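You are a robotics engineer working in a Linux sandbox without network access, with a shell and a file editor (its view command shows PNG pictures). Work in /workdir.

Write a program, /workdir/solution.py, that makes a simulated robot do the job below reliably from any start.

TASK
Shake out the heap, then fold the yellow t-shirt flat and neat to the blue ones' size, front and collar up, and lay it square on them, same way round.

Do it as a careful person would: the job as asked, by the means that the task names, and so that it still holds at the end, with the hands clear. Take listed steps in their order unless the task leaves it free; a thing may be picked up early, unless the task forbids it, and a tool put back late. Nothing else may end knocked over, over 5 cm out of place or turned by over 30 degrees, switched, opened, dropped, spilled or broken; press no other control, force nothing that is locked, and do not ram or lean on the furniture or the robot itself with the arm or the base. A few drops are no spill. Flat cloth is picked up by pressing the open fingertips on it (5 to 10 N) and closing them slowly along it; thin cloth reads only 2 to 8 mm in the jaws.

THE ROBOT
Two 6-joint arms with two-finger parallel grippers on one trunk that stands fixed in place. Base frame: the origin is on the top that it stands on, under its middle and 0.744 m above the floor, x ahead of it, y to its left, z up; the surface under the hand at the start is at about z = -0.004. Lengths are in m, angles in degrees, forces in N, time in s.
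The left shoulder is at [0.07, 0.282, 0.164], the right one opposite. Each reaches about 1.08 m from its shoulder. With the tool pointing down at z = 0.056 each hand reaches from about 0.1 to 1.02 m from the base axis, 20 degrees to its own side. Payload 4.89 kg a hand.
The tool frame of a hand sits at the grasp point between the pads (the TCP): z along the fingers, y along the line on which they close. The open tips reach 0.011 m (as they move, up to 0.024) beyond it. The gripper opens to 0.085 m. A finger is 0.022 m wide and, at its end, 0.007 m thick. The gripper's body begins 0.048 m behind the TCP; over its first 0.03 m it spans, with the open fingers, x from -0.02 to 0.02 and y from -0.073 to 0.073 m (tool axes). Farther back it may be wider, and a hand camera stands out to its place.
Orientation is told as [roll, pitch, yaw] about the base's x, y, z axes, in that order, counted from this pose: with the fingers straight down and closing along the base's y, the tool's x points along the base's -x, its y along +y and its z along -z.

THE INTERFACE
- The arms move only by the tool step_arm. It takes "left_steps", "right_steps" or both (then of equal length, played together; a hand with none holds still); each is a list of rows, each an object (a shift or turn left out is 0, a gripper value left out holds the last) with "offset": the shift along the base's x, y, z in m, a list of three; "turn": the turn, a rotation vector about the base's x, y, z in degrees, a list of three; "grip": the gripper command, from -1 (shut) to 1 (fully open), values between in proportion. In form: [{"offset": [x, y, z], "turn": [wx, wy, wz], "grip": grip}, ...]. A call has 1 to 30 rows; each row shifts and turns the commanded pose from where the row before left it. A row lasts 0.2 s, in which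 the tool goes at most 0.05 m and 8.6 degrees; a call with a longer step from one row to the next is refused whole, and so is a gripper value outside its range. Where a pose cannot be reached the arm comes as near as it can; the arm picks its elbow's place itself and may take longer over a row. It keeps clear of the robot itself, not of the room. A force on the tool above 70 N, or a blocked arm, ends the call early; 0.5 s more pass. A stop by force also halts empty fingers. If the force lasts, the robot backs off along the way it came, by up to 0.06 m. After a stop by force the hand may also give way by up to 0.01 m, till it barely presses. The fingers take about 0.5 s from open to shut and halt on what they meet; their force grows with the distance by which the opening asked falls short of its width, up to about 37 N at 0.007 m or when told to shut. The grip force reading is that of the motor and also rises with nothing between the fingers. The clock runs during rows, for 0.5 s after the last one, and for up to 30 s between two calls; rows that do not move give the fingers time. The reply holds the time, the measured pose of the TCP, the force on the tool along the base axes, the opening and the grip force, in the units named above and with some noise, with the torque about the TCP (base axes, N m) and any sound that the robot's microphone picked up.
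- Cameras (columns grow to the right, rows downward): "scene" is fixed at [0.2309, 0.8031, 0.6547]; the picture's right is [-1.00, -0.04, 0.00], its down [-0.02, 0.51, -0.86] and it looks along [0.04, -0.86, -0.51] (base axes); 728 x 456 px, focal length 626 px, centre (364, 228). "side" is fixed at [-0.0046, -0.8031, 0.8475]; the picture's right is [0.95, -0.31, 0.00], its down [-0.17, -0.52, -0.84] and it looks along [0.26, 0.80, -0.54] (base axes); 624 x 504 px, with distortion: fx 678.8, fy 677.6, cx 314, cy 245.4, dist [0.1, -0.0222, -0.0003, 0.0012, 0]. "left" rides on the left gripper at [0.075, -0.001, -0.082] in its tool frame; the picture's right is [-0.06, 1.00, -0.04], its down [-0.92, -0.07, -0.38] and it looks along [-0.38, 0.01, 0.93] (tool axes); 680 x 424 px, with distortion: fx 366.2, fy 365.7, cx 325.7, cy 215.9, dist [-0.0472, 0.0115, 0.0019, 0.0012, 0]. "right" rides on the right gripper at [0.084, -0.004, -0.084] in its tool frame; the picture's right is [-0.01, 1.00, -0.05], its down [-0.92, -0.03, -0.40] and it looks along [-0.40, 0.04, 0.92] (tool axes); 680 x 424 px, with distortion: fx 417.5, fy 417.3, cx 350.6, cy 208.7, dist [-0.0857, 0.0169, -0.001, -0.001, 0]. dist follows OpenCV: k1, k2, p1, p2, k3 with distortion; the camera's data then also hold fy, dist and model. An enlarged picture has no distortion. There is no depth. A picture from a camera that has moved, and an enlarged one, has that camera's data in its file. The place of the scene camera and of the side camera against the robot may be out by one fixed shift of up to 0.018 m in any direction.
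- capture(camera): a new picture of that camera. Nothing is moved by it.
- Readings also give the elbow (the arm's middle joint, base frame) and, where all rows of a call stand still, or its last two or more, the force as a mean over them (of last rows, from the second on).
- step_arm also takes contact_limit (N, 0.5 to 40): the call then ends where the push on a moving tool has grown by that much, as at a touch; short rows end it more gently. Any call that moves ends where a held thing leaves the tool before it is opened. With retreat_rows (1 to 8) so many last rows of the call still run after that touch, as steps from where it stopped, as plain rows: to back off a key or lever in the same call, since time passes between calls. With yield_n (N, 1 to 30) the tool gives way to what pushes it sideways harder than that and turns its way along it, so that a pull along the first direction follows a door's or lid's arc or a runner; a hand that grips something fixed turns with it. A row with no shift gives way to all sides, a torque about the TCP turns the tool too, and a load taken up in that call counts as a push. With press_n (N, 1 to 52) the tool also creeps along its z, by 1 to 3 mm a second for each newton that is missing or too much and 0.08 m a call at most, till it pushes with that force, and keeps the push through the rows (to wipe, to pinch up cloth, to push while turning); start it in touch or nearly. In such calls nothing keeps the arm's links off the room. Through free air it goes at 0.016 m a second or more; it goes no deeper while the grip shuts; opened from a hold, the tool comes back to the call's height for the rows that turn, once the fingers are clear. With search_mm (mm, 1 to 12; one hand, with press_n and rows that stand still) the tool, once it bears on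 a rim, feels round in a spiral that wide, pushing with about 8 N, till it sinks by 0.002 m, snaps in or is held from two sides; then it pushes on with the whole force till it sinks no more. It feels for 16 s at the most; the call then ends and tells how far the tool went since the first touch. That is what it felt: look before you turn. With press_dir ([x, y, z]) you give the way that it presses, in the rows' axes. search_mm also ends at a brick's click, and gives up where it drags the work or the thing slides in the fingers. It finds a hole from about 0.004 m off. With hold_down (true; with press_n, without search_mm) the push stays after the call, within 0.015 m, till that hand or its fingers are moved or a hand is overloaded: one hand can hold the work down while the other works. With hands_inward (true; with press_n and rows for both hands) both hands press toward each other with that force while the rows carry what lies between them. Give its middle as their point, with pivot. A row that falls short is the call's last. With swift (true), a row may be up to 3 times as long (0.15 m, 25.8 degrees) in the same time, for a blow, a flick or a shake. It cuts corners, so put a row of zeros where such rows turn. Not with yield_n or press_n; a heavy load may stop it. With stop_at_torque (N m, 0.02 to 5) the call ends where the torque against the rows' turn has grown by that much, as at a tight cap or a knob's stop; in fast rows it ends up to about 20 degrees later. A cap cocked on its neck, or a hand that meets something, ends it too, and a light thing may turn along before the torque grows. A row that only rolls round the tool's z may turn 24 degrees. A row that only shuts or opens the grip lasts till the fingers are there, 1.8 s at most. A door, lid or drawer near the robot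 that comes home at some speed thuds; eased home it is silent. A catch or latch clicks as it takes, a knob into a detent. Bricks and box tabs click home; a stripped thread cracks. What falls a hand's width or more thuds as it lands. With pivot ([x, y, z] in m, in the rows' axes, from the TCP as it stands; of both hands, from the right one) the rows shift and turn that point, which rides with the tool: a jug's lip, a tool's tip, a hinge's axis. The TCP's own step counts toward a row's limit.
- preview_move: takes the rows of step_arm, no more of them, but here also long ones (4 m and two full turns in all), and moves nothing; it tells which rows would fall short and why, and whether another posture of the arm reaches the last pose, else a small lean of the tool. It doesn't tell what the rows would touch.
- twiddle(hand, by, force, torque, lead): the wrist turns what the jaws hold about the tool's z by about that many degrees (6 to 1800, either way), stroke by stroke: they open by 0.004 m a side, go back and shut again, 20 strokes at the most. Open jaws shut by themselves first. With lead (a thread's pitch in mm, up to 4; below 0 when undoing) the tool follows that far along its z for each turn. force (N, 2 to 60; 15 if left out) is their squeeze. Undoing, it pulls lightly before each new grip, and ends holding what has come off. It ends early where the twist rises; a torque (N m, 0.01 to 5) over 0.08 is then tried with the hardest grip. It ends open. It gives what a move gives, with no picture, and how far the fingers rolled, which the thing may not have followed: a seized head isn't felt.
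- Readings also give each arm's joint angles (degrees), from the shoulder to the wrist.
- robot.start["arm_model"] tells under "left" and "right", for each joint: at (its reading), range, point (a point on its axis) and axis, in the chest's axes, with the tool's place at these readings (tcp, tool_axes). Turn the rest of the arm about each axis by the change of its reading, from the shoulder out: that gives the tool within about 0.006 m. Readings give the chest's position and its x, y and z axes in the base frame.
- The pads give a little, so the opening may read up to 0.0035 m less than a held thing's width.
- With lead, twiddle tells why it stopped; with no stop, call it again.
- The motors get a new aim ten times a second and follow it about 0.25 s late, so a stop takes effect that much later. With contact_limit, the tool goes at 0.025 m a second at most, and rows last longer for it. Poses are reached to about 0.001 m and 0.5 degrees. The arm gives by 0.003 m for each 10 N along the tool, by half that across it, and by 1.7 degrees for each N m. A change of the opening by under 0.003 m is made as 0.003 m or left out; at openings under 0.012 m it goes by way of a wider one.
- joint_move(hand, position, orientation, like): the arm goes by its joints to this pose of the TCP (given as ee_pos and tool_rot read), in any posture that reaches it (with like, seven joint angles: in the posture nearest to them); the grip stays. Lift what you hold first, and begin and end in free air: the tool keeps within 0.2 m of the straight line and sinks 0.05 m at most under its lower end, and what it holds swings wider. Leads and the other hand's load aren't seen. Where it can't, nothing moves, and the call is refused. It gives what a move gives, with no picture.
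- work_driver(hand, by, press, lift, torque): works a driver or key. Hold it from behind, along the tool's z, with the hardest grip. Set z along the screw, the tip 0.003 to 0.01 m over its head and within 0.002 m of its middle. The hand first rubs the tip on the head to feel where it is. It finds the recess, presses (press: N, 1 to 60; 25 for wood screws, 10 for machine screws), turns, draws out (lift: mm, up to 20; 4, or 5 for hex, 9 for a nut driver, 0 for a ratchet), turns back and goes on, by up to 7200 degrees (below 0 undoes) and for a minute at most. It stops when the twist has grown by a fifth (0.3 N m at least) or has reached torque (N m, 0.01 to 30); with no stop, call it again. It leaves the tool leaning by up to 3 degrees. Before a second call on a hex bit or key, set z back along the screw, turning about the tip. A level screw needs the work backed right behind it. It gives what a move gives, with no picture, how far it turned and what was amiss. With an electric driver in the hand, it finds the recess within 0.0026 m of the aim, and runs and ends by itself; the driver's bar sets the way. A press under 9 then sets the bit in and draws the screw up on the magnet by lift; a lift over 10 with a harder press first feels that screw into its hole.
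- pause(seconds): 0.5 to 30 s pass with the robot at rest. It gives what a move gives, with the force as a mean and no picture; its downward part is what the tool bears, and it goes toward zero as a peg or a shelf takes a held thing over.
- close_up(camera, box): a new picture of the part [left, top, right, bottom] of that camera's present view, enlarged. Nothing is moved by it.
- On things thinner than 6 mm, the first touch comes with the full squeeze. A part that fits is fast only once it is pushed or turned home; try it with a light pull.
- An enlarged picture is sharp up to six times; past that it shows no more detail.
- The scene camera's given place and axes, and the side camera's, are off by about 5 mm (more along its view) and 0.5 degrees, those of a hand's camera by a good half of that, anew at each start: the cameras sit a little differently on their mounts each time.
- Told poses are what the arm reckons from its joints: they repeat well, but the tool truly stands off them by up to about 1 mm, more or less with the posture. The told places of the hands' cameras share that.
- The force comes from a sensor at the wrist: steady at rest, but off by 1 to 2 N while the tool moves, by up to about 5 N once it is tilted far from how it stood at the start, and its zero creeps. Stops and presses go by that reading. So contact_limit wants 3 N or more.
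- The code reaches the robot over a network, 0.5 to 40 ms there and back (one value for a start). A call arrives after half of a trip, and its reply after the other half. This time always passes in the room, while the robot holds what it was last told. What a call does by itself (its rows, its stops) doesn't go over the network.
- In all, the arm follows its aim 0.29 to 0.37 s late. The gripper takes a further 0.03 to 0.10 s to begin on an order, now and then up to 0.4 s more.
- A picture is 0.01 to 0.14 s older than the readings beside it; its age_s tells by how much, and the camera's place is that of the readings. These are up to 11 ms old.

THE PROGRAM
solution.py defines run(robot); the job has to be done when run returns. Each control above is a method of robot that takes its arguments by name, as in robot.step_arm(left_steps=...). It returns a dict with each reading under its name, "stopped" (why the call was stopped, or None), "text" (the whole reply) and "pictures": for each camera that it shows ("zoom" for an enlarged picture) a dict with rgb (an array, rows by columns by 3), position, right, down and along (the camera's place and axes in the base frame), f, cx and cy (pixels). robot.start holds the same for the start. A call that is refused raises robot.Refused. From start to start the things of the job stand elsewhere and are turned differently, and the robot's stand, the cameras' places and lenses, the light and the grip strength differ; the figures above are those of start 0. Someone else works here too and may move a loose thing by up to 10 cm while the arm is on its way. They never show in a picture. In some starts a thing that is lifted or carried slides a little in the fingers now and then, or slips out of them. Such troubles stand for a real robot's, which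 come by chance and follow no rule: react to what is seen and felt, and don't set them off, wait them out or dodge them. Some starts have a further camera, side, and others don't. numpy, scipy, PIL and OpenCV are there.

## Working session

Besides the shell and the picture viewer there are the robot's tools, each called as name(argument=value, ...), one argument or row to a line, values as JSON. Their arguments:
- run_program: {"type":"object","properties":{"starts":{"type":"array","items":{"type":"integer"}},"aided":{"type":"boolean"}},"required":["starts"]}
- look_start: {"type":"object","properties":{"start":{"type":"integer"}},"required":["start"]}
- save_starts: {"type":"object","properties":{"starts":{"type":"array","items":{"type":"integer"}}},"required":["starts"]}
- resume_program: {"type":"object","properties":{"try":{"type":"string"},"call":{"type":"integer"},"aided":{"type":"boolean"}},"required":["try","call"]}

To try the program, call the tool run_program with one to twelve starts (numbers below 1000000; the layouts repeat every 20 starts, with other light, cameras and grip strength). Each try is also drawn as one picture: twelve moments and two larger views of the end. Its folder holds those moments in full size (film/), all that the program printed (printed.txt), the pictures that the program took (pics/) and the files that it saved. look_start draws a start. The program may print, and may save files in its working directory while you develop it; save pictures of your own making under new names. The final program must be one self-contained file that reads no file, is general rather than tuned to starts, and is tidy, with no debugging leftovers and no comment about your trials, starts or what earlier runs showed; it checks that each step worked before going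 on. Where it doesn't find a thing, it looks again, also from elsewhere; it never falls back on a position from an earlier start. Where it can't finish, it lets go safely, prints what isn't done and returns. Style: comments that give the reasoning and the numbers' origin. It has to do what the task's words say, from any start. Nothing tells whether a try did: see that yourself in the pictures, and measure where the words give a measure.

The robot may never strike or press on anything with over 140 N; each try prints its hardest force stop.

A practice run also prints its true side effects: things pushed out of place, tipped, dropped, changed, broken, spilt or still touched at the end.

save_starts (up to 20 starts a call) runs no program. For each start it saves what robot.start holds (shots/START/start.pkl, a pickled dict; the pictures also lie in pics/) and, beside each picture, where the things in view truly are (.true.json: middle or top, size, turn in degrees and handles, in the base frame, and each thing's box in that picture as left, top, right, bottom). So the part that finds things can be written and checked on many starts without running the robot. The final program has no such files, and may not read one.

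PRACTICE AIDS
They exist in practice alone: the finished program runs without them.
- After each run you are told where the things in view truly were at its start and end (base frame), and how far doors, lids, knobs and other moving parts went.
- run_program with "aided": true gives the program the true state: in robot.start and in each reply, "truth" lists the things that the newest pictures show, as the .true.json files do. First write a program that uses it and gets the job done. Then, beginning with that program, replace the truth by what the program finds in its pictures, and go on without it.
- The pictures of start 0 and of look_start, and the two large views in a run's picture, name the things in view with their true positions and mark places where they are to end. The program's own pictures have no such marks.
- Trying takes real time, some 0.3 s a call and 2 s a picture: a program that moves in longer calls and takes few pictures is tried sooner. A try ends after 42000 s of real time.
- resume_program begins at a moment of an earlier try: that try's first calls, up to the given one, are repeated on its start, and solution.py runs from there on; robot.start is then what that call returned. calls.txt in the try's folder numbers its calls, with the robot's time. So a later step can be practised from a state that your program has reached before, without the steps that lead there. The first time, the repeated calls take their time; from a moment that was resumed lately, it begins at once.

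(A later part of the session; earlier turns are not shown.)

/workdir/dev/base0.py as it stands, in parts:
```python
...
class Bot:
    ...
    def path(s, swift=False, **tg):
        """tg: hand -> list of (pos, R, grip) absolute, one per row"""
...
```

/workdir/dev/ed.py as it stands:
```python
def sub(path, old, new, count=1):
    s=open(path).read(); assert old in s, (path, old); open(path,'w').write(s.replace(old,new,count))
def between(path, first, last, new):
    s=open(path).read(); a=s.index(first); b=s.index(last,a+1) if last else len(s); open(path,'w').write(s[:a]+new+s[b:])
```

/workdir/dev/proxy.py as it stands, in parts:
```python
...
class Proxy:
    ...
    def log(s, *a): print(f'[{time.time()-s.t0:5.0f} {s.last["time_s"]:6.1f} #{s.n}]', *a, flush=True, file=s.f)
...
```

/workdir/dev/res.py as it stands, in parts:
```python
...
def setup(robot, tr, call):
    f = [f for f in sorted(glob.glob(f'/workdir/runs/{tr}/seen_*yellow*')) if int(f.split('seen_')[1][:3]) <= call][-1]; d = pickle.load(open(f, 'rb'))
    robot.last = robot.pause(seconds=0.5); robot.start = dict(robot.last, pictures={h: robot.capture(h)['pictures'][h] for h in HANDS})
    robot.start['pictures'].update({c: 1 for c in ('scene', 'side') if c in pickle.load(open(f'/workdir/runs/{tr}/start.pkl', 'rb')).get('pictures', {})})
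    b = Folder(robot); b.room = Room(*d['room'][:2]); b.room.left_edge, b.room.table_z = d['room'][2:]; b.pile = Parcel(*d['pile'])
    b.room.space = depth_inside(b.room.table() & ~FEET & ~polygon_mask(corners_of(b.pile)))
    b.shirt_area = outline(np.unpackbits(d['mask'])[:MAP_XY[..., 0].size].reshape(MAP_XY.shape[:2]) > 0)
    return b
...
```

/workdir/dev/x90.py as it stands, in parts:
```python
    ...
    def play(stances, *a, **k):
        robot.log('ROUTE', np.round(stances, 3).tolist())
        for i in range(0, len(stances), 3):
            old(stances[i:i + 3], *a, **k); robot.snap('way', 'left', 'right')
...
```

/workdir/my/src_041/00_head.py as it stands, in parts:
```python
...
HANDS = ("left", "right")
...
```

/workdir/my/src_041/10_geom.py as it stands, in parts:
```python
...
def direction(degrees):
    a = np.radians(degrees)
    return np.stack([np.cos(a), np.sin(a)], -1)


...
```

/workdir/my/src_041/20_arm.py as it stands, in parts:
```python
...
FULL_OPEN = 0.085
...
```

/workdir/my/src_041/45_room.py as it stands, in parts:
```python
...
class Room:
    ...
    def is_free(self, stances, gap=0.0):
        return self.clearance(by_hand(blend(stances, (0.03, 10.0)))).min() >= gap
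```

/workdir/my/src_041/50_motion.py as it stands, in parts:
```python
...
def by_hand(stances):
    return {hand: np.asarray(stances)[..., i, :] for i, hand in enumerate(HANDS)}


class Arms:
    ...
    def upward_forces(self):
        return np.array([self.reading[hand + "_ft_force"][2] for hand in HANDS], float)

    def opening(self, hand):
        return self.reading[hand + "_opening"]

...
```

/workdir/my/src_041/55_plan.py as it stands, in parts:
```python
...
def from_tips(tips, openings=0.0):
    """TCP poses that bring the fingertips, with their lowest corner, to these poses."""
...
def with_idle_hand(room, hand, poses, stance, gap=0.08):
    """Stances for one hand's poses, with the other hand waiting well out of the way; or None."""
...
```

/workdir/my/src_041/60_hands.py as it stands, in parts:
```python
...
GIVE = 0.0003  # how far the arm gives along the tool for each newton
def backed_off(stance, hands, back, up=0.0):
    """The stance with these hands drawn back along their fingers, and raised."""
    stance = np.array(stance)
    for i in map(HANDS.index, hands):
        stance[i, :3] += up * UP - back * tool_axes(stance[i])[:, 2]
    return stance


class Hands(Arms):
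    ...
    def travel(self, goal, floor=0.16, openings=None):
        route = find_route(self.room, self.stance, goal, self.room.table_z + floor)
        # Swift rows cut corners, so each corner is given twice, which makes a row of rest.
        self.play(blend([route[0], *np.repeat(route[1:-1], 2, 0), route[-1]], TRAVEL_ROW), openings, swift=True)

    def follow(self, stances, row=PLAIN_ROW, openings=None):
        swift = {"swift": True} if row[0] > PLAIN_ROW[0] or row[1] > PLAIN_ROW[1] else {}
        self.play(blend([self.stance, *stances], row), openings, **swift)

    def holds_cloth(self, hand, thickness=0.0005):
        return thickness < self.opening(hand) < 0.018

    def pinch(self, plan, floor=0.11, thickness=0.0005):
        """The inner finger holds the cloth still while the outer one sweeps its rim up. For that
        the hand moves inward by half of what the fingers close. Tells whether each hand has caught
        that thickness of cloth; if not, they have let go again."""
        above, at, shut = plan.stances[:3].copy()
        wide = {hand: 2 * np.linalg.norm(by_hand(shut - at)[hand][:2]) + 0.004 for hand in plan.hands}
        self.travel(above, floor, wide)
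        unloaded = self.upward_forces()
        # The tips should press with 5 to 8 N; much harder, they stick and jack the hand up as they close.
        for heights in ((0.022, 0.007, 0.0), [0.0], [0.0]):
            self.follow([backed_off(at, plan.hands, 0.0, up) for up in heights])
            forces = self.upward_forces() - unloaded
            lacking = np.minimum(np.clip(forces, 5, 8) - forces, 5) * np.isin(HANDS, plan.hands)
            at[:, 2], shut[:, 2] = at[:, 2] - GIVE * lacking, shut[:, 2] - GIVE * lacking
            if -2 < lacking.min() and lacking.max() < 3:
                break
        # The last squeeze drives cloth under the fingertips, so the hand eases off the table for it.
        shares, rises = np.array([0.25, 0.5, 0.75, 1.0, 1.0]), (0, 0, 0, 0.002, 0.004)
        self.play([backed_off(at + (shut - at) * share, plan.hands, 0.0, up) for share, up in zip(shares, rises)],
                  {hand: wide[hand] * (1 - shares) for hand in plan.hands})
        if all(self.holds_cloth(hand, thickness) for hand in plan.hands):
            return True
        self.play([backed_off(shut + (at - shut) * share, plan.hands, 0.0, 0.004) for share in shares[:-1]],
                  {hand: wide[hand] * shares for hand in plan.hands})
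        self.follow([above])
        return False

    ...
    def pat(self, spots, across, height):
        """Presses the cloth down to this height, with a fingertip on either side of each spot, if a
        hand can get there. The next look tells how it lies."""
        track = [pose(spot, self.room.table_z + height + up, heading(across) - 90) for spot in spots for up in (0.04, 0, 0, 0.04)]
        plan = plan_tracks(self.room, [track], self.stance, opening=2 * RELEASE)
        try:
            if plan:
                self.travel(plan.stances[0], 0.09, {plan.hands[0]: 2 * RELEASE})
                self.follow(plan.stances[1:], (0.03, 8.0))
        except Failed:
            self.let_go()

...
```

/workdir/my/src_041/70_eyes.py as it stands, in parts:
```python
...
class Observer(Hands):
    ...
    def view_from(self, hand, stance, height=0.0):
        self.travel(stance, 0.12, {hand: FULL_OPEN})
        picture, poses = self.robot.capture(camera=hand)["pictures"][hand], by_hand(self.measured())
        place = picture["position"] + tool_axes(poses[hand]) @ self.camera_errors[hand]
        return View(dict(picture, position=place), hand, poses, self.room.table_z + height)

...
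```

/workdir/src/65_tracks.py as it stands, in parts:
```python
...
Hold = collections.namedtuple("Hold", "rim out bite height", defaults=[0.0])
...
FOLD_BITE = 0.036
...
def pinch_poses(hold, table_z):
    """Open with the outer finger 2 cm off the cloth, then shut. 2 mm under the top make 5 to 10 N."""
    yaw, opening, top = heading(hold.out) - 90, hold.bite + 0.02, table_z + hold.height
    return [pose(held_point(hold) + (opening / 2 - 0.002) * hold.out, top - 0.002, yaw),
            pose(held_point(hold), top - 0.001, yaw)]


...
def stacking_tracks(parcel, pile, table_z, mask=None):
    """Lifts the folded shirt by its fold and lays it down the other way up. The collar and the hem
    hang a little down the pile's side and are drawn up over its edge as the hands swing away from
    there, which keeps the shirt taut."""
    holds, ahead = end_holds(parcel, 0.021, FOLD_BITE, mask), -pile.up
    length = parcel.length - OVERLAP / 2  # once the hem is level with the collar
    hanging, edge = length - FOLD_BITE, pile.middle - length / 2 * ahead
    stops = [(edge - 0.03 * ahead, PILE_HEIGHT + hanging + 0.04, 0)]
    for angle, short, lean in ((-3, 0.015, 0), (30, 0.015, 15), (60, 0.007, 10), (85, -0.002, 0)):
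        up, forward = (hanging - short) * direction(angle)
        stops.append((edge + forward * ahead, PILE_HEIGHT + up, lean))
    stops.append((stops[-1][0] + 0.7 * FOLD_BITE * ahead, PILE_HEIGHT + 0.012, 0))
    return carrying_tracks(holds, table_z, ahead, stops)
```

View /workdir/my/m.png

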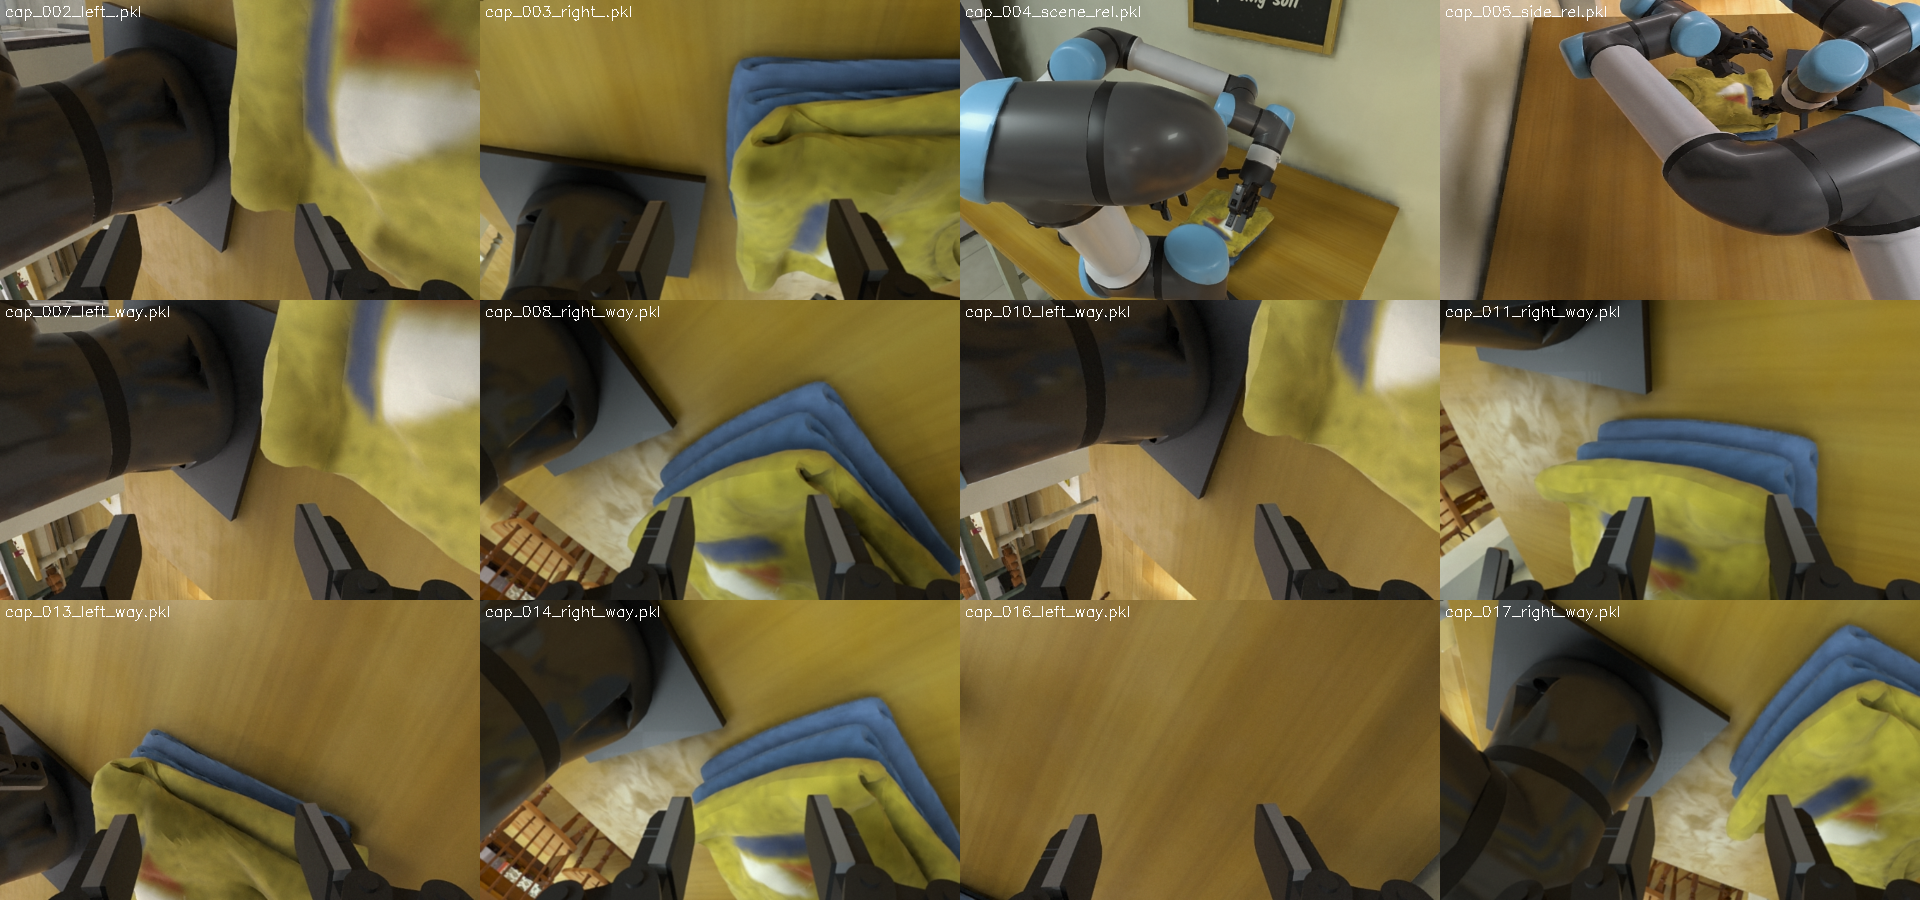

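```bash
cd /workdir && cat dev/ed.py && python - <<'E'
import sys; sys.path.insert(0,'dev')
from ed import *
sub('src/60_hands.py','self.travel(plan.stances[0], 0.09, {','self.travel(plan.stances[0], height + 0.11, {')
sub('src/70_eyes.py','self.travel(stance, 0.12, {hand: FULL_OPEN})','self.travel(stance, 0.15, {hand: FULL_OPEN})')
E
cat > dev/x91.py <<'E'

def dev_run(robot):
    b = setup(robot, '042_start243', 22)
    robot.log('table', b.room.table_z)
    for hand, xy in (('left', (0.4, 0.25)), ('right', (0.37, -0.16))):
      i = HANDS.index(hand)
      for bite, lean in ((0.028, (0, 0)), (0.04, (0, 0)), (0.028, (0, 19)), (0.036, (19, 10)), (0.028, (31, 0))):
        for d in (0, 0.001, 0.0015, 0.002, 0.0025):
            hold = Hold(np.array(xy), direction(90.0), bite)
            tr = np.array(pinch_poses(hold, b.room.table_z)); tr[:, 4:] = lean
            w = 2 * np.linalg.norm(tr[1, :2] - tr[0, :2])
            p = from_tips(tr, np.array([w, 0.0])); w += 0.004
            p[:, 2] -= d
            p = np.vstack([p[0] + [0, 0, 0.05, 0, 0, 0], p])
            st = with_idle_hand(b.room, hand, p, b.stance)
            if st is None or not b.room.is_free(st): robot.log('no room', hand, lean); break
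            above, at, shut = st
            b.travel(above, 0.05, {hand: w}); f0 = b.upward_forces()[i]
            b.follow([backed_off(at, [hand], 0.0, up) for up in (0.022, 0.007, 0)]); f1 = b.upward_forces()[i] - f0
            shares, rises = np.array([0.25, 0.5, 0.75, 1.0, 1.0]), (0, 0, 0, 0.002, 0.004)
            stop = None
            try: b.play([backed_off(at + (shut - at) * share, [hand], 0.0, up) for share, up in zip(shares, rises)], {hand: w * (1 - shares)})
            except Failed as e: stop = str(e)[:90]
            print(hand, bite, lean, d, round(f1, 1), round(b.upward_forces()[i] - f0, 1), b.opening(hand), stop)
            b.follow([backed_off(b.stance, [hand], 0.0, 0.05)])
            if stop: break
E
sh dev/build.sh dev/res.py dev/x91.py
```

```text
def sub(path, old, new, count=1):
    s=open(path).read(); assert old in s, (path, old); open(path,'w').write(s.replace(old,new,count))
def between(path, first, last, new):
    s=open(path).read(); a=s.index(first); b=s.index(last,a+1) if last else len(s); open(path,'w').write(s[:a]+new+s[b:])
```

resume_program(
  try="042_start243",
  call=22,
)

```text
start 243: the program ran to its end; ended at 312 s after 203 calls; force stops 0; side effects: none; picture: runs/044_start243/film.png
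truly, at the start (base frame, m): yellow t-shirt middle [0.151, -0.04, 0.024], its own corners (two of the hem, then the upper outer ends) [[0.118, -0.049, 0.002], [0.143, -0.058, -0.005], [0.201, -0.131, -0.005], [0.133, 0.062, -0.004]], the middle of its top edge [0.196, -0.027, -0.004], 21% lying open; folded blue t-shirt middle [0.411, -0.348, 0.024]; folded blue t-shirt middle [0.404, -0.343, 0.004]
truly, at the end (base frame, m): yellow t-shirt middle [0.151, -0.04, 0.024], its own corners (two of the hem, then the upper outer ends) [[0.118, -0.049, 0.002], [0.143, -0.058, -0.005], [0.201, -0.131, -0.005], [0.133, 0.062, -0.004]], the middle of its top edge [0.196, -0.027, -0.004], 21% lying open; folded blue t-shirt middle [0.411, -0.348, 0.024]; folded blue t-shirt middle [0.404, -0.343, 0.004]
left 0.028 (0, 0) 0 -0.3 -0.5 0.0 None
left 0.028 (0, 0) 0.001 0.2 -0.4 0.0 None
left 0.028 (0, 0) 0.0015 1.7 -0.8 0.0 None
left 0.028 (0, 0) 0.002 1.0 -0.1 0.0 None
left 0.028 (0, 0) 0.0025 3.7 -0.1 0.0 None
left 0.04 (0, 0) 0 0.7 0.0 0.0 None
left 0.04 (0, 0) 0.001 0.1 -0.5 0.0 None
left 0.04 (0, 0) 0.0015 0.2 -0.6 0.0 None
left 0.04 (0, 0) 0.002 -0.1 -0.3 0.0 None
left 0.04 (0, 0) 0.0025 0.0 -0.7 0.0 None
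left 0.028 (0, 19) 0 0.5 0.3 0.0 None
left 0.028 (0, 19) 0.001 -0.1 -0.5 0.0 None
left 0.028 (0, 19) 0.0015 0.8 -0.1 0.0 None
left 0.028 (0, 19) 0.002 0.4 -0.5 0.0 None
left 0.028 (0, 19) 0.0025 0.4 -0.2 0.0 None
left 0.036 (19, 10) 0 0.9 0.8 0.0 None
left 0.036 (19, 10) 0.001 0.0 0.2 0.0 None
left 0.036 (19, 10) 0.0015 -0.2 -0.5 0.0 None
left 0.036 (19, 10) 0.002 0.2 -0.2 0.0 None
left 0.036 (19, 10) 0.0025 -0.2 -0.9 0.0 None
left 0.028 (31, 0) 0 0.1 -0.1 0.0 None
left 0.028 (31, 0) 0.001 0.4 0.1 0.0 None
left 0.028 (31, 0) 0.0015 0.5 -0.3 0.0 None
left 0.028 (31, 0) 0.002 0.6 -0.4 0.0 None
left 0.028 (31, 0) 0.0025 0.6 -0.5 0.0 None
right 0.028 (0, 0) 0 0.2 -0.8 0.0 None
right 0.028 (0, 0) 0.001 0.8 0.0 0.0 None
right 0.028 (0, 0) 0.0015 1.0 0.7 0.0 None
right 0.028 (0, 0) 0.002 0.1 -1.0 0.0 None
right 0.028 (0, 0) 0.0025 0.8 0.0 0.0 None
right 0.04 (0, 0) 0 0.2 -0.4 0.0 None
right 0.04 (0, 0) 0.001 0.0 0.1 0.0 None
right 0.04 (0, 0) 0.0015 0.5 -0.4 0.0 None
right 0.04 (0, 0) 0.002 0.7 0.2 0.0 None
right 0.04 (0, 0) 0.0025 0.6 0.2 0.0 None
right 0.028 (0, 19) 0 0.5 -0.4 0.0 None
right 0.028 (0, 19) 0.001 -0.1 -0.1 0.0 None
right 0.028 (0, 19) 0.0015 0.2 -0.6 0.0 None
right 0.028 (0, 19) 0.002 0.3 -0.3 0.0 None
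right 0.028 (0, 19) 0.0025 0.4 -0.2 0.0 None
right 0.036 (19, 10) 0 0.6 -0.3 0.0 None
right 0.036 (19, 10) 0.001 0.4 0.0 0.0 None
right 0.036 (19, 10) 0.0015 0.1 -0.6 0.0 None
right 0.036 (19, 10) 0.002 -0.1 -0.2 0.0 None
right 0.036 (19, 10) 0.0025 0.3 -0.4 0.0 None
right 0.028 (31, 0) 0 0.4 -0.6 0.0 None
right 0.028 (31, 0) 0.001 0.0 -0.7 0.0 None
right 0.028 (31, 0) 0.0015 0.2 -0.2 0.0 None
right 0.028 (31, 0) 0.002 0.7 -0.3 0.0 None
right 0.028 (31, 0) 0.0025 1.4 0.2 0.0 None
```

```bash
cd /workdir && for r in $(grep -l "passed its limit" runs/0[0-1]*/log.txt); do echo $r; grep -n "passed its limit" -B2 $r | grep -v "!!" | head -4 | cut -c1-330; done; grep -n "#14[0-3]\]" runs/036_start144/log.txt | cut -c1-200; python - <<'E'
import sys; sys.path.insert(0,'dev')
from ed import *
between('src/60_hands.py','        above, at, shut = plan.stances[:3].copy()','        if all(self.holds_cloth(hand, thickness)','''        above, at, shut = plan.stances[:3].copy()
        wide = {hand: 2 * np.linalg.norm(by_hand(shut - at)[hand][:2]) + 0.004 for hand in plan.hands}
        self.travel(above, floor, wide)
        unloaded = self.upward_forces()
        # The tips should press with 5 to 8 N; much harder, they stick and jack the hand up as they close.
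        for heights in ((0.022, 0.007, 0.0), [0.0], [0.0]):
            self.follow([backed_off(at, plan.hands, 0.0, up) for up in heights])
            forces = self.upward_forces() - unloaded
            lacking = np.minimum(np.clip(forces, 5, 8) - forces, 5) * np.isin(HANDS, plan.hands)
            at[:, 2] -= GIVE * lacking
            if -2 < lacking.min() and lacking.max() < 3:
                break
        # The tips grow longer as they close, so no more than 2 mm (7 N) of the added depth is kept.
        at[:, 2], shut[:, 2] = plan.stances[1:3, :, 2] + np.maximum(at[:, 2] - plan.stances[1, :, 2], -0.002)
        # The last squeeze drives cloth under the fingertips, so the hand eases off the table for it.
        shares, rises = np.array([0.25, 0.5, 0.75, 1.0, 1.0]), (0, 0, 0, 0.002, 0.004)
        self.play([backed_off(at + (shut - at) * share, plan.hands, 0.0, up) for share, up in zip(shares, rises)],
                  {hand: wide[hand] * (1 - shares) for hand in plan.hands})
''')
sub('src/65_tracks.py','hanging, edge = length - FOLD_BITE, pile.middle - length / 2 * ahead','hanging, edge = length - FOLD_BITE, pile.middle - (length / 2 - 0.003) * ahead  # it sags back by 3 mm')
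E
cat src/47_checks.py src/46_shape.py
```

```text
runs/005_start25/log.txt
26-chest axes: [[1.0, -0.0001, 0.0], [0.0001, 1.0, 0.0001], [0.0, -0.0001, 1.0]]
27-stops so far: 1, the hardest at 78 N
28:stopped in row 1 (left hand): the force on the tool passed its limit at 78 N (the readings are from after the stop); the commanded pose is now the measured one
runs/005_start45/log.txt
28-chest axes: [[1.0, 0.0, 0.0001], [0.0, 1.0, 0.0], [-0.0001, 0.0, 1.0]]
29-stops so far: 1, the hardest at 81 N
30:stopped in row 1 (left hand): the force on the tool passed its limit at 81 N (the readings are from after the stop); the commanded pose is now the measured one
runs/014_start61/log.txt
85-[  664  115.1 #64]   10r swift=True l:[0.3421,0.4277,0.0654] F[0.3,0.5,-0.1] o48.0 r:[0.1861,-0.0304,0.0662] F[-0.1,0.4,0.3] o47.5
86-[  671  116.3 #65]   3r l:[0.3428,0.4272,0.0185] F[-1.7,-0.4,10.8] o48.8 r:[0.187,-0.0294,0.0176] F[-0.5,-0.3,5.0] o48.0
87:[  692  118.1 #66]   4r l:[0.3381,0.4079,0.0214] F[0.1,-2.2,8.4] o2.9 r:[0.1945,-0.0085,0.0209] F[0.1,-0.3,2.4] o2.9 stops so far: 1, the hardest at 93 N stopped in row 4 (left hand): the force on the tool passed its limit at 93 N (the readings are from after the stop); the commanded pose is now the measured one
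209:[ 1931  305.7 #140]   15r swift=True l:[0.2295,0.1149,0.0698] F[0.0,-0.6,0.7] o48.4 r:[0.3786,0.3591,0.0648] F[-0.1,0.5,-0.2] o47.6
210:[ 1936  307.0 #141]   3r l:[0.2392,0.112,0.0219] F[0.0,-0.2,0.6] o48.4 r:[0.3789,0.3599,0.0179] F[-1.1,-0.5,4.8] o48.0
211:[ 1944  307.8 #142]   1r l:[0.2389,0.1121,0.0215] F[-1.1,0.7,5.7] o48.4 r:[0.3788,0.36,0.0179] F[-1.2,-0.6,4.9] o48.0
212:[ 1955  309.0 #143]   5r l:[0.2484,0.1105,0.0181] F[-0.1,-0.3,1.1] o2.0 r:[0.3852,0.3512,0.0211] F[-0.5,-0.8,1.6] o2.8 stops so far: 1, the hardest at 76 N stopped in row 4 (left hand): the force 
213:[ 1955  309.0 #143] !! pinch Failed('stopped in row 4 (left hand): the force on the tool passed its limit at 76 N (the readings are from after the stop); the commanded pose is now the measured one
214:[ 1955  309.0 #143] !! lay_flat Failed('stopped in row 4 (left hand): the force on the tool passed its limit at 76 N (the readings are from after the stop); the commanded pose is now the measured 
215:[ 1955  309.0 #143] >> free_the_hands


# ---------------------------------------------------------------------------- judging the work

def crease_area(view, mask, darkness):
    """The area of the narrow shadows that pleats cast, where they are darker by this share."""
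    shadows = cv2.morphologyEx(blur(view.colours()[..., 0], 2.0), cv2.MORPH_BLACKHAT, disc(10))
    hues = blur(view.colours()[..., 1:], 1.0)
    printed = grow(np.abs(hues - np.median(hues[mask], 0)) @ [1.0, 0.4] > 0.4, -2)
    return area_of((shadows > darkness) & grow(mask & ~printed, -8))


def tuck_of(mask, shirt, side):
    """How much of the sleeve on this side is turned under."""
    cuff, out = on_shirt(shirt, CUFF * [1, side]), side * perp(shirt.down)
    return (cuff - rim_near(mask, cuff, out, 0.15)) @ out


def lies_flat(view, mask, shirt, lays):
    """Whether the shirt lies smooth on its front, with its sleeves out. A cuff that is turned under
    ends up inside the folds, so less is asked of the sleeves with each lay that hasn't freed it."""
    body = np.abs(RIM[:, 1]) < HEM[1] + 0.001
    ends = (np.abs(RIM[:, 1]) < SHOULDER[1]) | (RIM[:, 0] > HEM[0] - 0.05)  # a flank may lean on the pile
    across = (outline(mask) - shirt.neck) @ perp(shirt.down)
    seamless = polygon_mask(on_shirt(shirt, [[0.03, -0.11], [0.03, 0.11], [0.39, 0.11], [0.39, -0.11]]))
    return (not front_is_up(view, mask, shirt)
            and shirt.matched[body].mean() >= 0.8 and np.abs(shirt.gaps[ends]).max() <= 0.015 + 0.0015 * lays
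            and min(across.max(), -across.min()) >= 0.195 - 0.004 * lays
            and crease_area(view, mask & seamless, 0.2) < 0.0006 + 0.0004 * lays)  # a pleat makes 20 square cm


def overhang_of(mask, parcel):
    """How far the rim sticks out beyond the line that it mostly keeps, on the worst of the four sides."""
    rim = outline(mask)
    points, normals = rim_points(rim)
    sides = direction(heading(parcel.up) + np.arange(0, 360, 90))
    return max((rim @ side).max() - np.median(points[normals @ side > 0.7] @ side) for side in sides)


def folded_square(view, mask, expected, tolerance, finished=True):
    """The Parcel of a shirt that is folded to the expected size, and evenly about the expected middle
    line. Raises Failed if it isn't. Before the last fold, an error in the length is yet to be halved,
    the hem is narrower than the collar's end, and the sleeves cast shadows."""
    parcel = fit_parcel(mask, expected.up)
    if max(abs(parcel.length - expected.length) / (1 if finished else 2), abs(parcel.width - expected.width)) > tolerance:
        raise Failed(f"the folded shirt measures {parcel.length:.3f} by {parcel.width:.3f} m, "
                     f"not {expected.length:.3f} by {expected.width:.3f} m")
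    if abs((parcel.middle - expected.middle) @ perp(expected.up)) > tolerance:
        raise Failed("the folded shirt lies too far to one side")
    if area_of(mask) < (0.9 if finished else 0.86) * parcel.length * parcel.width:  # the shoulders leave 5 % empty
        raise Failed("the folded shirt isn't square")
    if overhang_of(mask, parcel) > (0.014 if finished else 0.022):  # the task allows 1.5 cm
        raise Failed("something sticks out of the folded shirt")
    if finished and crease_area(view, mask, 0.25) > tolerance / 12:  # a crumpled hem makes 40 square cm
        raise Failed("the folded shirt isn't smooth")
    return parcel


def find_collar(view, mask, parcel):
    """The middle of a folded shirt's neck. Its band draws two dark arcs, 1.5 cm apart and up to 12 cm wide."""
    lines = cv2.morphologyEx(blur(view.colours()[..., 0], 0.7), cv2.MORPH_BLACKHAT, disc(3))
    lines = blur(np.minimum(lines, 0.15) * grow(mask, -3), 1.0)
    u = np.linspace(-1, 1, 25)
    arcs = np.vstack([np.c_[depth * (u * u - 1), half * u] for depth, half in ((0.036, 0.047), (0.052, 0.06))])
    necks = np.array(list(itertools.product(parcel.length / 2 + np.arange(-10, 11) * CELL, np.arange(-30, 31) * CELL)))
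    darkness = sample(lines, placed(necks[:, None] + arcs, parcel.middle, parcel.up)).mean(1)
    return placed(necks[darkness.argmax()], parcel.middle, parcel.up)


def check_on_pile(view, mask, pile, tolerance):
    """Raises Failed unless the shirt lies as the task asks."""
    top = folded_square(view, mask, pile, tolerance)
    if np.abs((corners_of(top) - corners_of(pile)) @ np.transpose([pile.up, perp(pile.up)])).max() > tolerance:
        raise Failed("the shirt's edges are off those of the pile")
    if len(print_of(view, mask)) < 30:
        raise Failed("the shirt's front isn't on top")
    neck = find_collar(view, mask, top)
    if max(abs((neck - parcel.middle) @ perp(parcel.up)) for parcel in (top, pile)) > tolerance:
        raise Failed("the collar isn't in the middle")




# ---------------------------------------------------------------------------- the shirt's shape
# One half of the flat shirt's outline, measured down from the back of the neck and out from the
# middle: neck, collar, shoulder, both corners of the cuff, armpit and hem. Its size is fitted.
HALF_OUTLINE = np.array([[0.003, 0.0], [-0.01, 0.05], [0.003, 0.062], [0.028, 0.138], [0.105, 0.25],
                         [0.183, 0.19], [0.163, 0.155], [0.422, 0.155]])
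SHOULDER, CUFF, HEM = HALF_OUTLINE[[3, 4, 7]]
OUTLINE = np.vstack([HALF_OUTLINE * [1, -1], HALF_OUTLINE[:0:-1]])
# down leads from the neck to the hem. gaps tells for each point of RIM how far the cloth's rim
# lies outside it, and matched whether both rims run together there.
Shirt = collections.namedtuple("Shirt", "neck down size gaps matched")


def rim_points(polygon):
    """A point for each centimetre of a polygon's rim, and the outward normals there."""
    closed = np.vstack([polygon, polygon[:1]])
    way = np.r_[0, np.cumsum(np.linalg.norm(np.diff(closed, axis=0), axis=1))]
    points = np.stack([np.interp(np.arange(0.005, way[-1], 0.01), way, values) for values in closed.T], 1)
    turning = np.sign(cv2.contourArea(np.float32(polygon), oriented=True))
    return points, -turning * perp(unit(np.roll(points, -1, 0) - np.roll(points, 1, 0)))


RIM, RIM_NORMALS = rim_points(OUTLINE)


def on_shirt(shirt, points):
    return placed(np.multiply(points, shirt.size), shirt.neck, shirt.down)


def fit_shirt(mask):
    """The flat outline, placed so that it follows as much of the mask's rim as it can. What is
    folded over doesn't match, and is left out. Rim points that face the same way vote for a place."""
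    points, normals = rim_points(outline(mask))
    depth, centre = blur(depth_inside(mask), 1.0), RIM.mean(0)
    guesses = []
    for turn in range(0, 360, 5):
        i, j = np.nonzero(normals @ placed(RIM_NORMALS, 0, direction(turn)).T > 0.95)
        shifts = points[i] - points.mean(0) - placed(RIM - centre, 0, direction(turn))[j]
        votes = blur(np.histogram2d(*shifts.T, 41, [(-0.205, 0.205)] * 2)[0], 1.0)
        peak = np.array(np.unravel_index(votes.argmax(), votes.shape)) * 0.01 - 0.2
        guesses.append([votes.max(), *(points.mean(0) + peak), turn, 1.0])
    guesses = np.array(guesses)
    guesses = guesses[guesses[:, 0] == ndimage.maximum_filter1d(guesses[:, 0], 5, mode="wrap")]

    def rim_for(x):
        return placed((RIM - centre) * x[3], x[:2], direction(x[2]))

    def refined(guess):
        def misses(x):
            return np.append(np.arctan(sample(depth, rim_for(x)) / 0.008), (x[3] - 1) / 0.025)

        x = optimize.least_squares(misses, guess, x_scale=[0.01, 0.01, 3, 0.03], diff_step=1e-4, max_nfev=25).x
        rim, down = rim_for(x), direction(x[2])
        near = np.linalg.norm(rim[:, None] - points, axis=-1) < 0.015
        matched = (near & (placed(RIM_NORMALS, 0, down) @ normals.T > 0.8)).any(1)
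        beyond = (mask & ~polygon_mask(rim)).sum() * CELL ** 2
        shirt = Shirt(placed(-centre * x[3], x[:2], down), down, x[3], sample(depth, rim), matched)
        return 0.01 * matched.sum() - 15 * beyond, shirt

    return max((refined(guess[1:]) for guess in guesses[np.argsort(-guesses[:, 0])[:6]]), key=lambda fit: fit[0])[1]


def centred_on_collar(mask, shirt):
    """The shirt, turned about its hem until its middle line runs through the notch that the neck makes
    in the rim. The fit of the whole outline may miss that by a centimetre."""
    across, shifts = np.arange(-0.085, 0.086, 0.005), np.arange(-0.02, 0.021, 0.001)
    collar = np.c_[np.interp(np.abs(across), HALF_OUTLINE[:4, 1], HALF_OUTLINE[:4, 0]), across]
    gaps = sample(blur(depth_inside(mask), 1.0), on_shirt(shirt, collar + shifts[:, None, None] * [0, 1]))
    neck = on_shirt(shirt, [0, shifts[np.polyfit(across, gaps.T, 1, full=True)[1].argmin()]])
    return shirt._replace(neck=neck, down=unit(on_shirt(shirt, [HEM[0], 0]) - neck))


def worst_gap(shirt, point, radius):
    """How far the rim strays from the outline round this point, on either side of the shirt."""
    return np.abs(shirt.gaps[np.linalg.norm(np.c_[RIM[:, 0], np.abs(RIM[:, 1])] - point, axis=1) < radius]).max()


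def print_of(view, mask):
    """The places of the picture on the shirt's front, where it is white or blue."""
    warmth = blur(view.colours()[..., 2], 1.0)
    return MAP_XY[grow((warmth < 0.3 * np.median(warmth[mask])) & grow(mask, -3), -1)]


def front_is_up(view, mask, shirt):
    return (np.linalg.norm(print_of(view, mask) - on_shirt(shirt, [0.11, 0]), axis=1) < 0.06).sum() > 30


def rim_near(mask, point, out, reach=0.04):
    """Where a line through the point leaves the cloth, within the reach on either side of it."""
    line = point + np.arange(-reach, reach, 0.001)[:, None] * out
    inside = sample(mask.astype(np.float32), line) > 0.5
    if not inside.any():
        raise Failed("the shirt's rim isn't where its shape has it")
    return line[inside][-1]


def tips_of(mask):
    """The corners that stand out from the mask, as (place, outward direction, angle in degrees)."""
    rim, cells = rim_points(outline(mask))[0], MAP_XY[mask]
    near = np.linalg.norm(rim[:, None] - cells, axis=-1) < 0.04
    angles = 360 * near.sum(1) * CELL ** 2 / (math.pi * 0.04 ** 2)
    chosen = np.flatnonzero((angles == ndimage.minimum_filter1d(angles, 7, mode="wrap")) & (angles < 170))
    outs = [unit(rim[i] - cells[near[i]].mean(0)) for i in chosen]
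    return [(rim_near(mask, rim[i], out, 0.015), out, angles[i]) for i, out in zip(chosen, outs)]
```

```bash
cd /workdir && sed -n 28,62p src/60_hands.py && grep -n "height + 0.11" src/60_hands.py; grep -n "stance, 0.15" src/70_eyes.py; grep -n "sags back" src/65_tracks.py; ls runs | tail -4
```

```text
    def holds_cloth(self, hand, thickness=0.0005):
        return thickness < self.opening(hand) < 0.018

    def pinch(self, plan, floor=0.11, thickness=0.0005):
        """The inner finger holds the cloth still while the outer one sweeps its rim up. For that
        the hand moves inward by half of what the fingers close. Tells whether each hand has caught
        that thickness of cloth; if not, they have let go again."""
        above, at, shut = plan.stances[:3].copy()
        wide = {hand: 2 * np.linalg.norm(by_hand(shut - at)[hand][:2]) + 0.004 for hand in plan.hands}
        self.travel(above, floor, wide)
        unloaded = self.upward_forces()
        # The tips should press with 5 to 8 N; much harder, they stick and jack the hand up as they close.
        for heights in ((0.022, 0.007, 0.0), [0.0], [0.0]):
            self.follow([backed_off(at, plan.hands, 0.0, up) for up in heights])
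            forces = self.upward_forces() - unloaded
            lacking = np.minimum(np.clip(forces, 5, 8) - forces, 5) * np.isin(HANDS, plan.hands)
            at[:, 2] -= GIVE * lacking
            if -2 < lacking.min() and lacking.max() < 3:
                break
        # The tips grow longer as they close, so no more than 2 mm (7 N) of the added depth is kept.
        at[:, 2], shut[:, 2] = plan.stances[1:3, :, 2] + np.maximum(at[:, 2] - plan.stances[1, :, 2], -0.002)
        # The last squeeze drives cloth under the fingertips, so the hand eases off the table for it.
        shares, rises = np.array([0.25, 0.5, 0.75, 1.0, 1.0]), (0, 0, 0, 0.002, 0.004)
        self.play([backed_off(at + (shut - at) * share, plan.hands, 0.0, up) for share, up in zip(shares, rises)],
                  {hand: wide[hand] * (1 - shares) for hand in plan.hands})
        if all(self.holds_cloth(hand, thickness) for hand in plan.hands):
            return True
        self.play([backed_off(shut + (at - shut) * share, plan.hands, 0.0, 0.004) for share in shares[:-1]],
                  {hand: wide[hand] * shares for hand in plan.hands})
        self.follow([above])
        return False

    def finish(self, plan, first, row, opening=RELEASE):
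        """Follows the plan from this stance on, lets go, strokes the cloth flat and draws back."""
        self.follow(plan.stances[first:-2], row)
72:                self.travel(plan.stances[0], height + 0.11, {plan.hands[0]: 2 * RELEASE})
23:        self.travel(stance, 0.15, {hand: FULL_OPEN})
103:    hanging, edge = length - FOLD_BITE, pile.middle - (length / 2 - 0.003) * ahead  # it sags back by 3 mm
042_start258
042_start259
043_start244
044_start243
```

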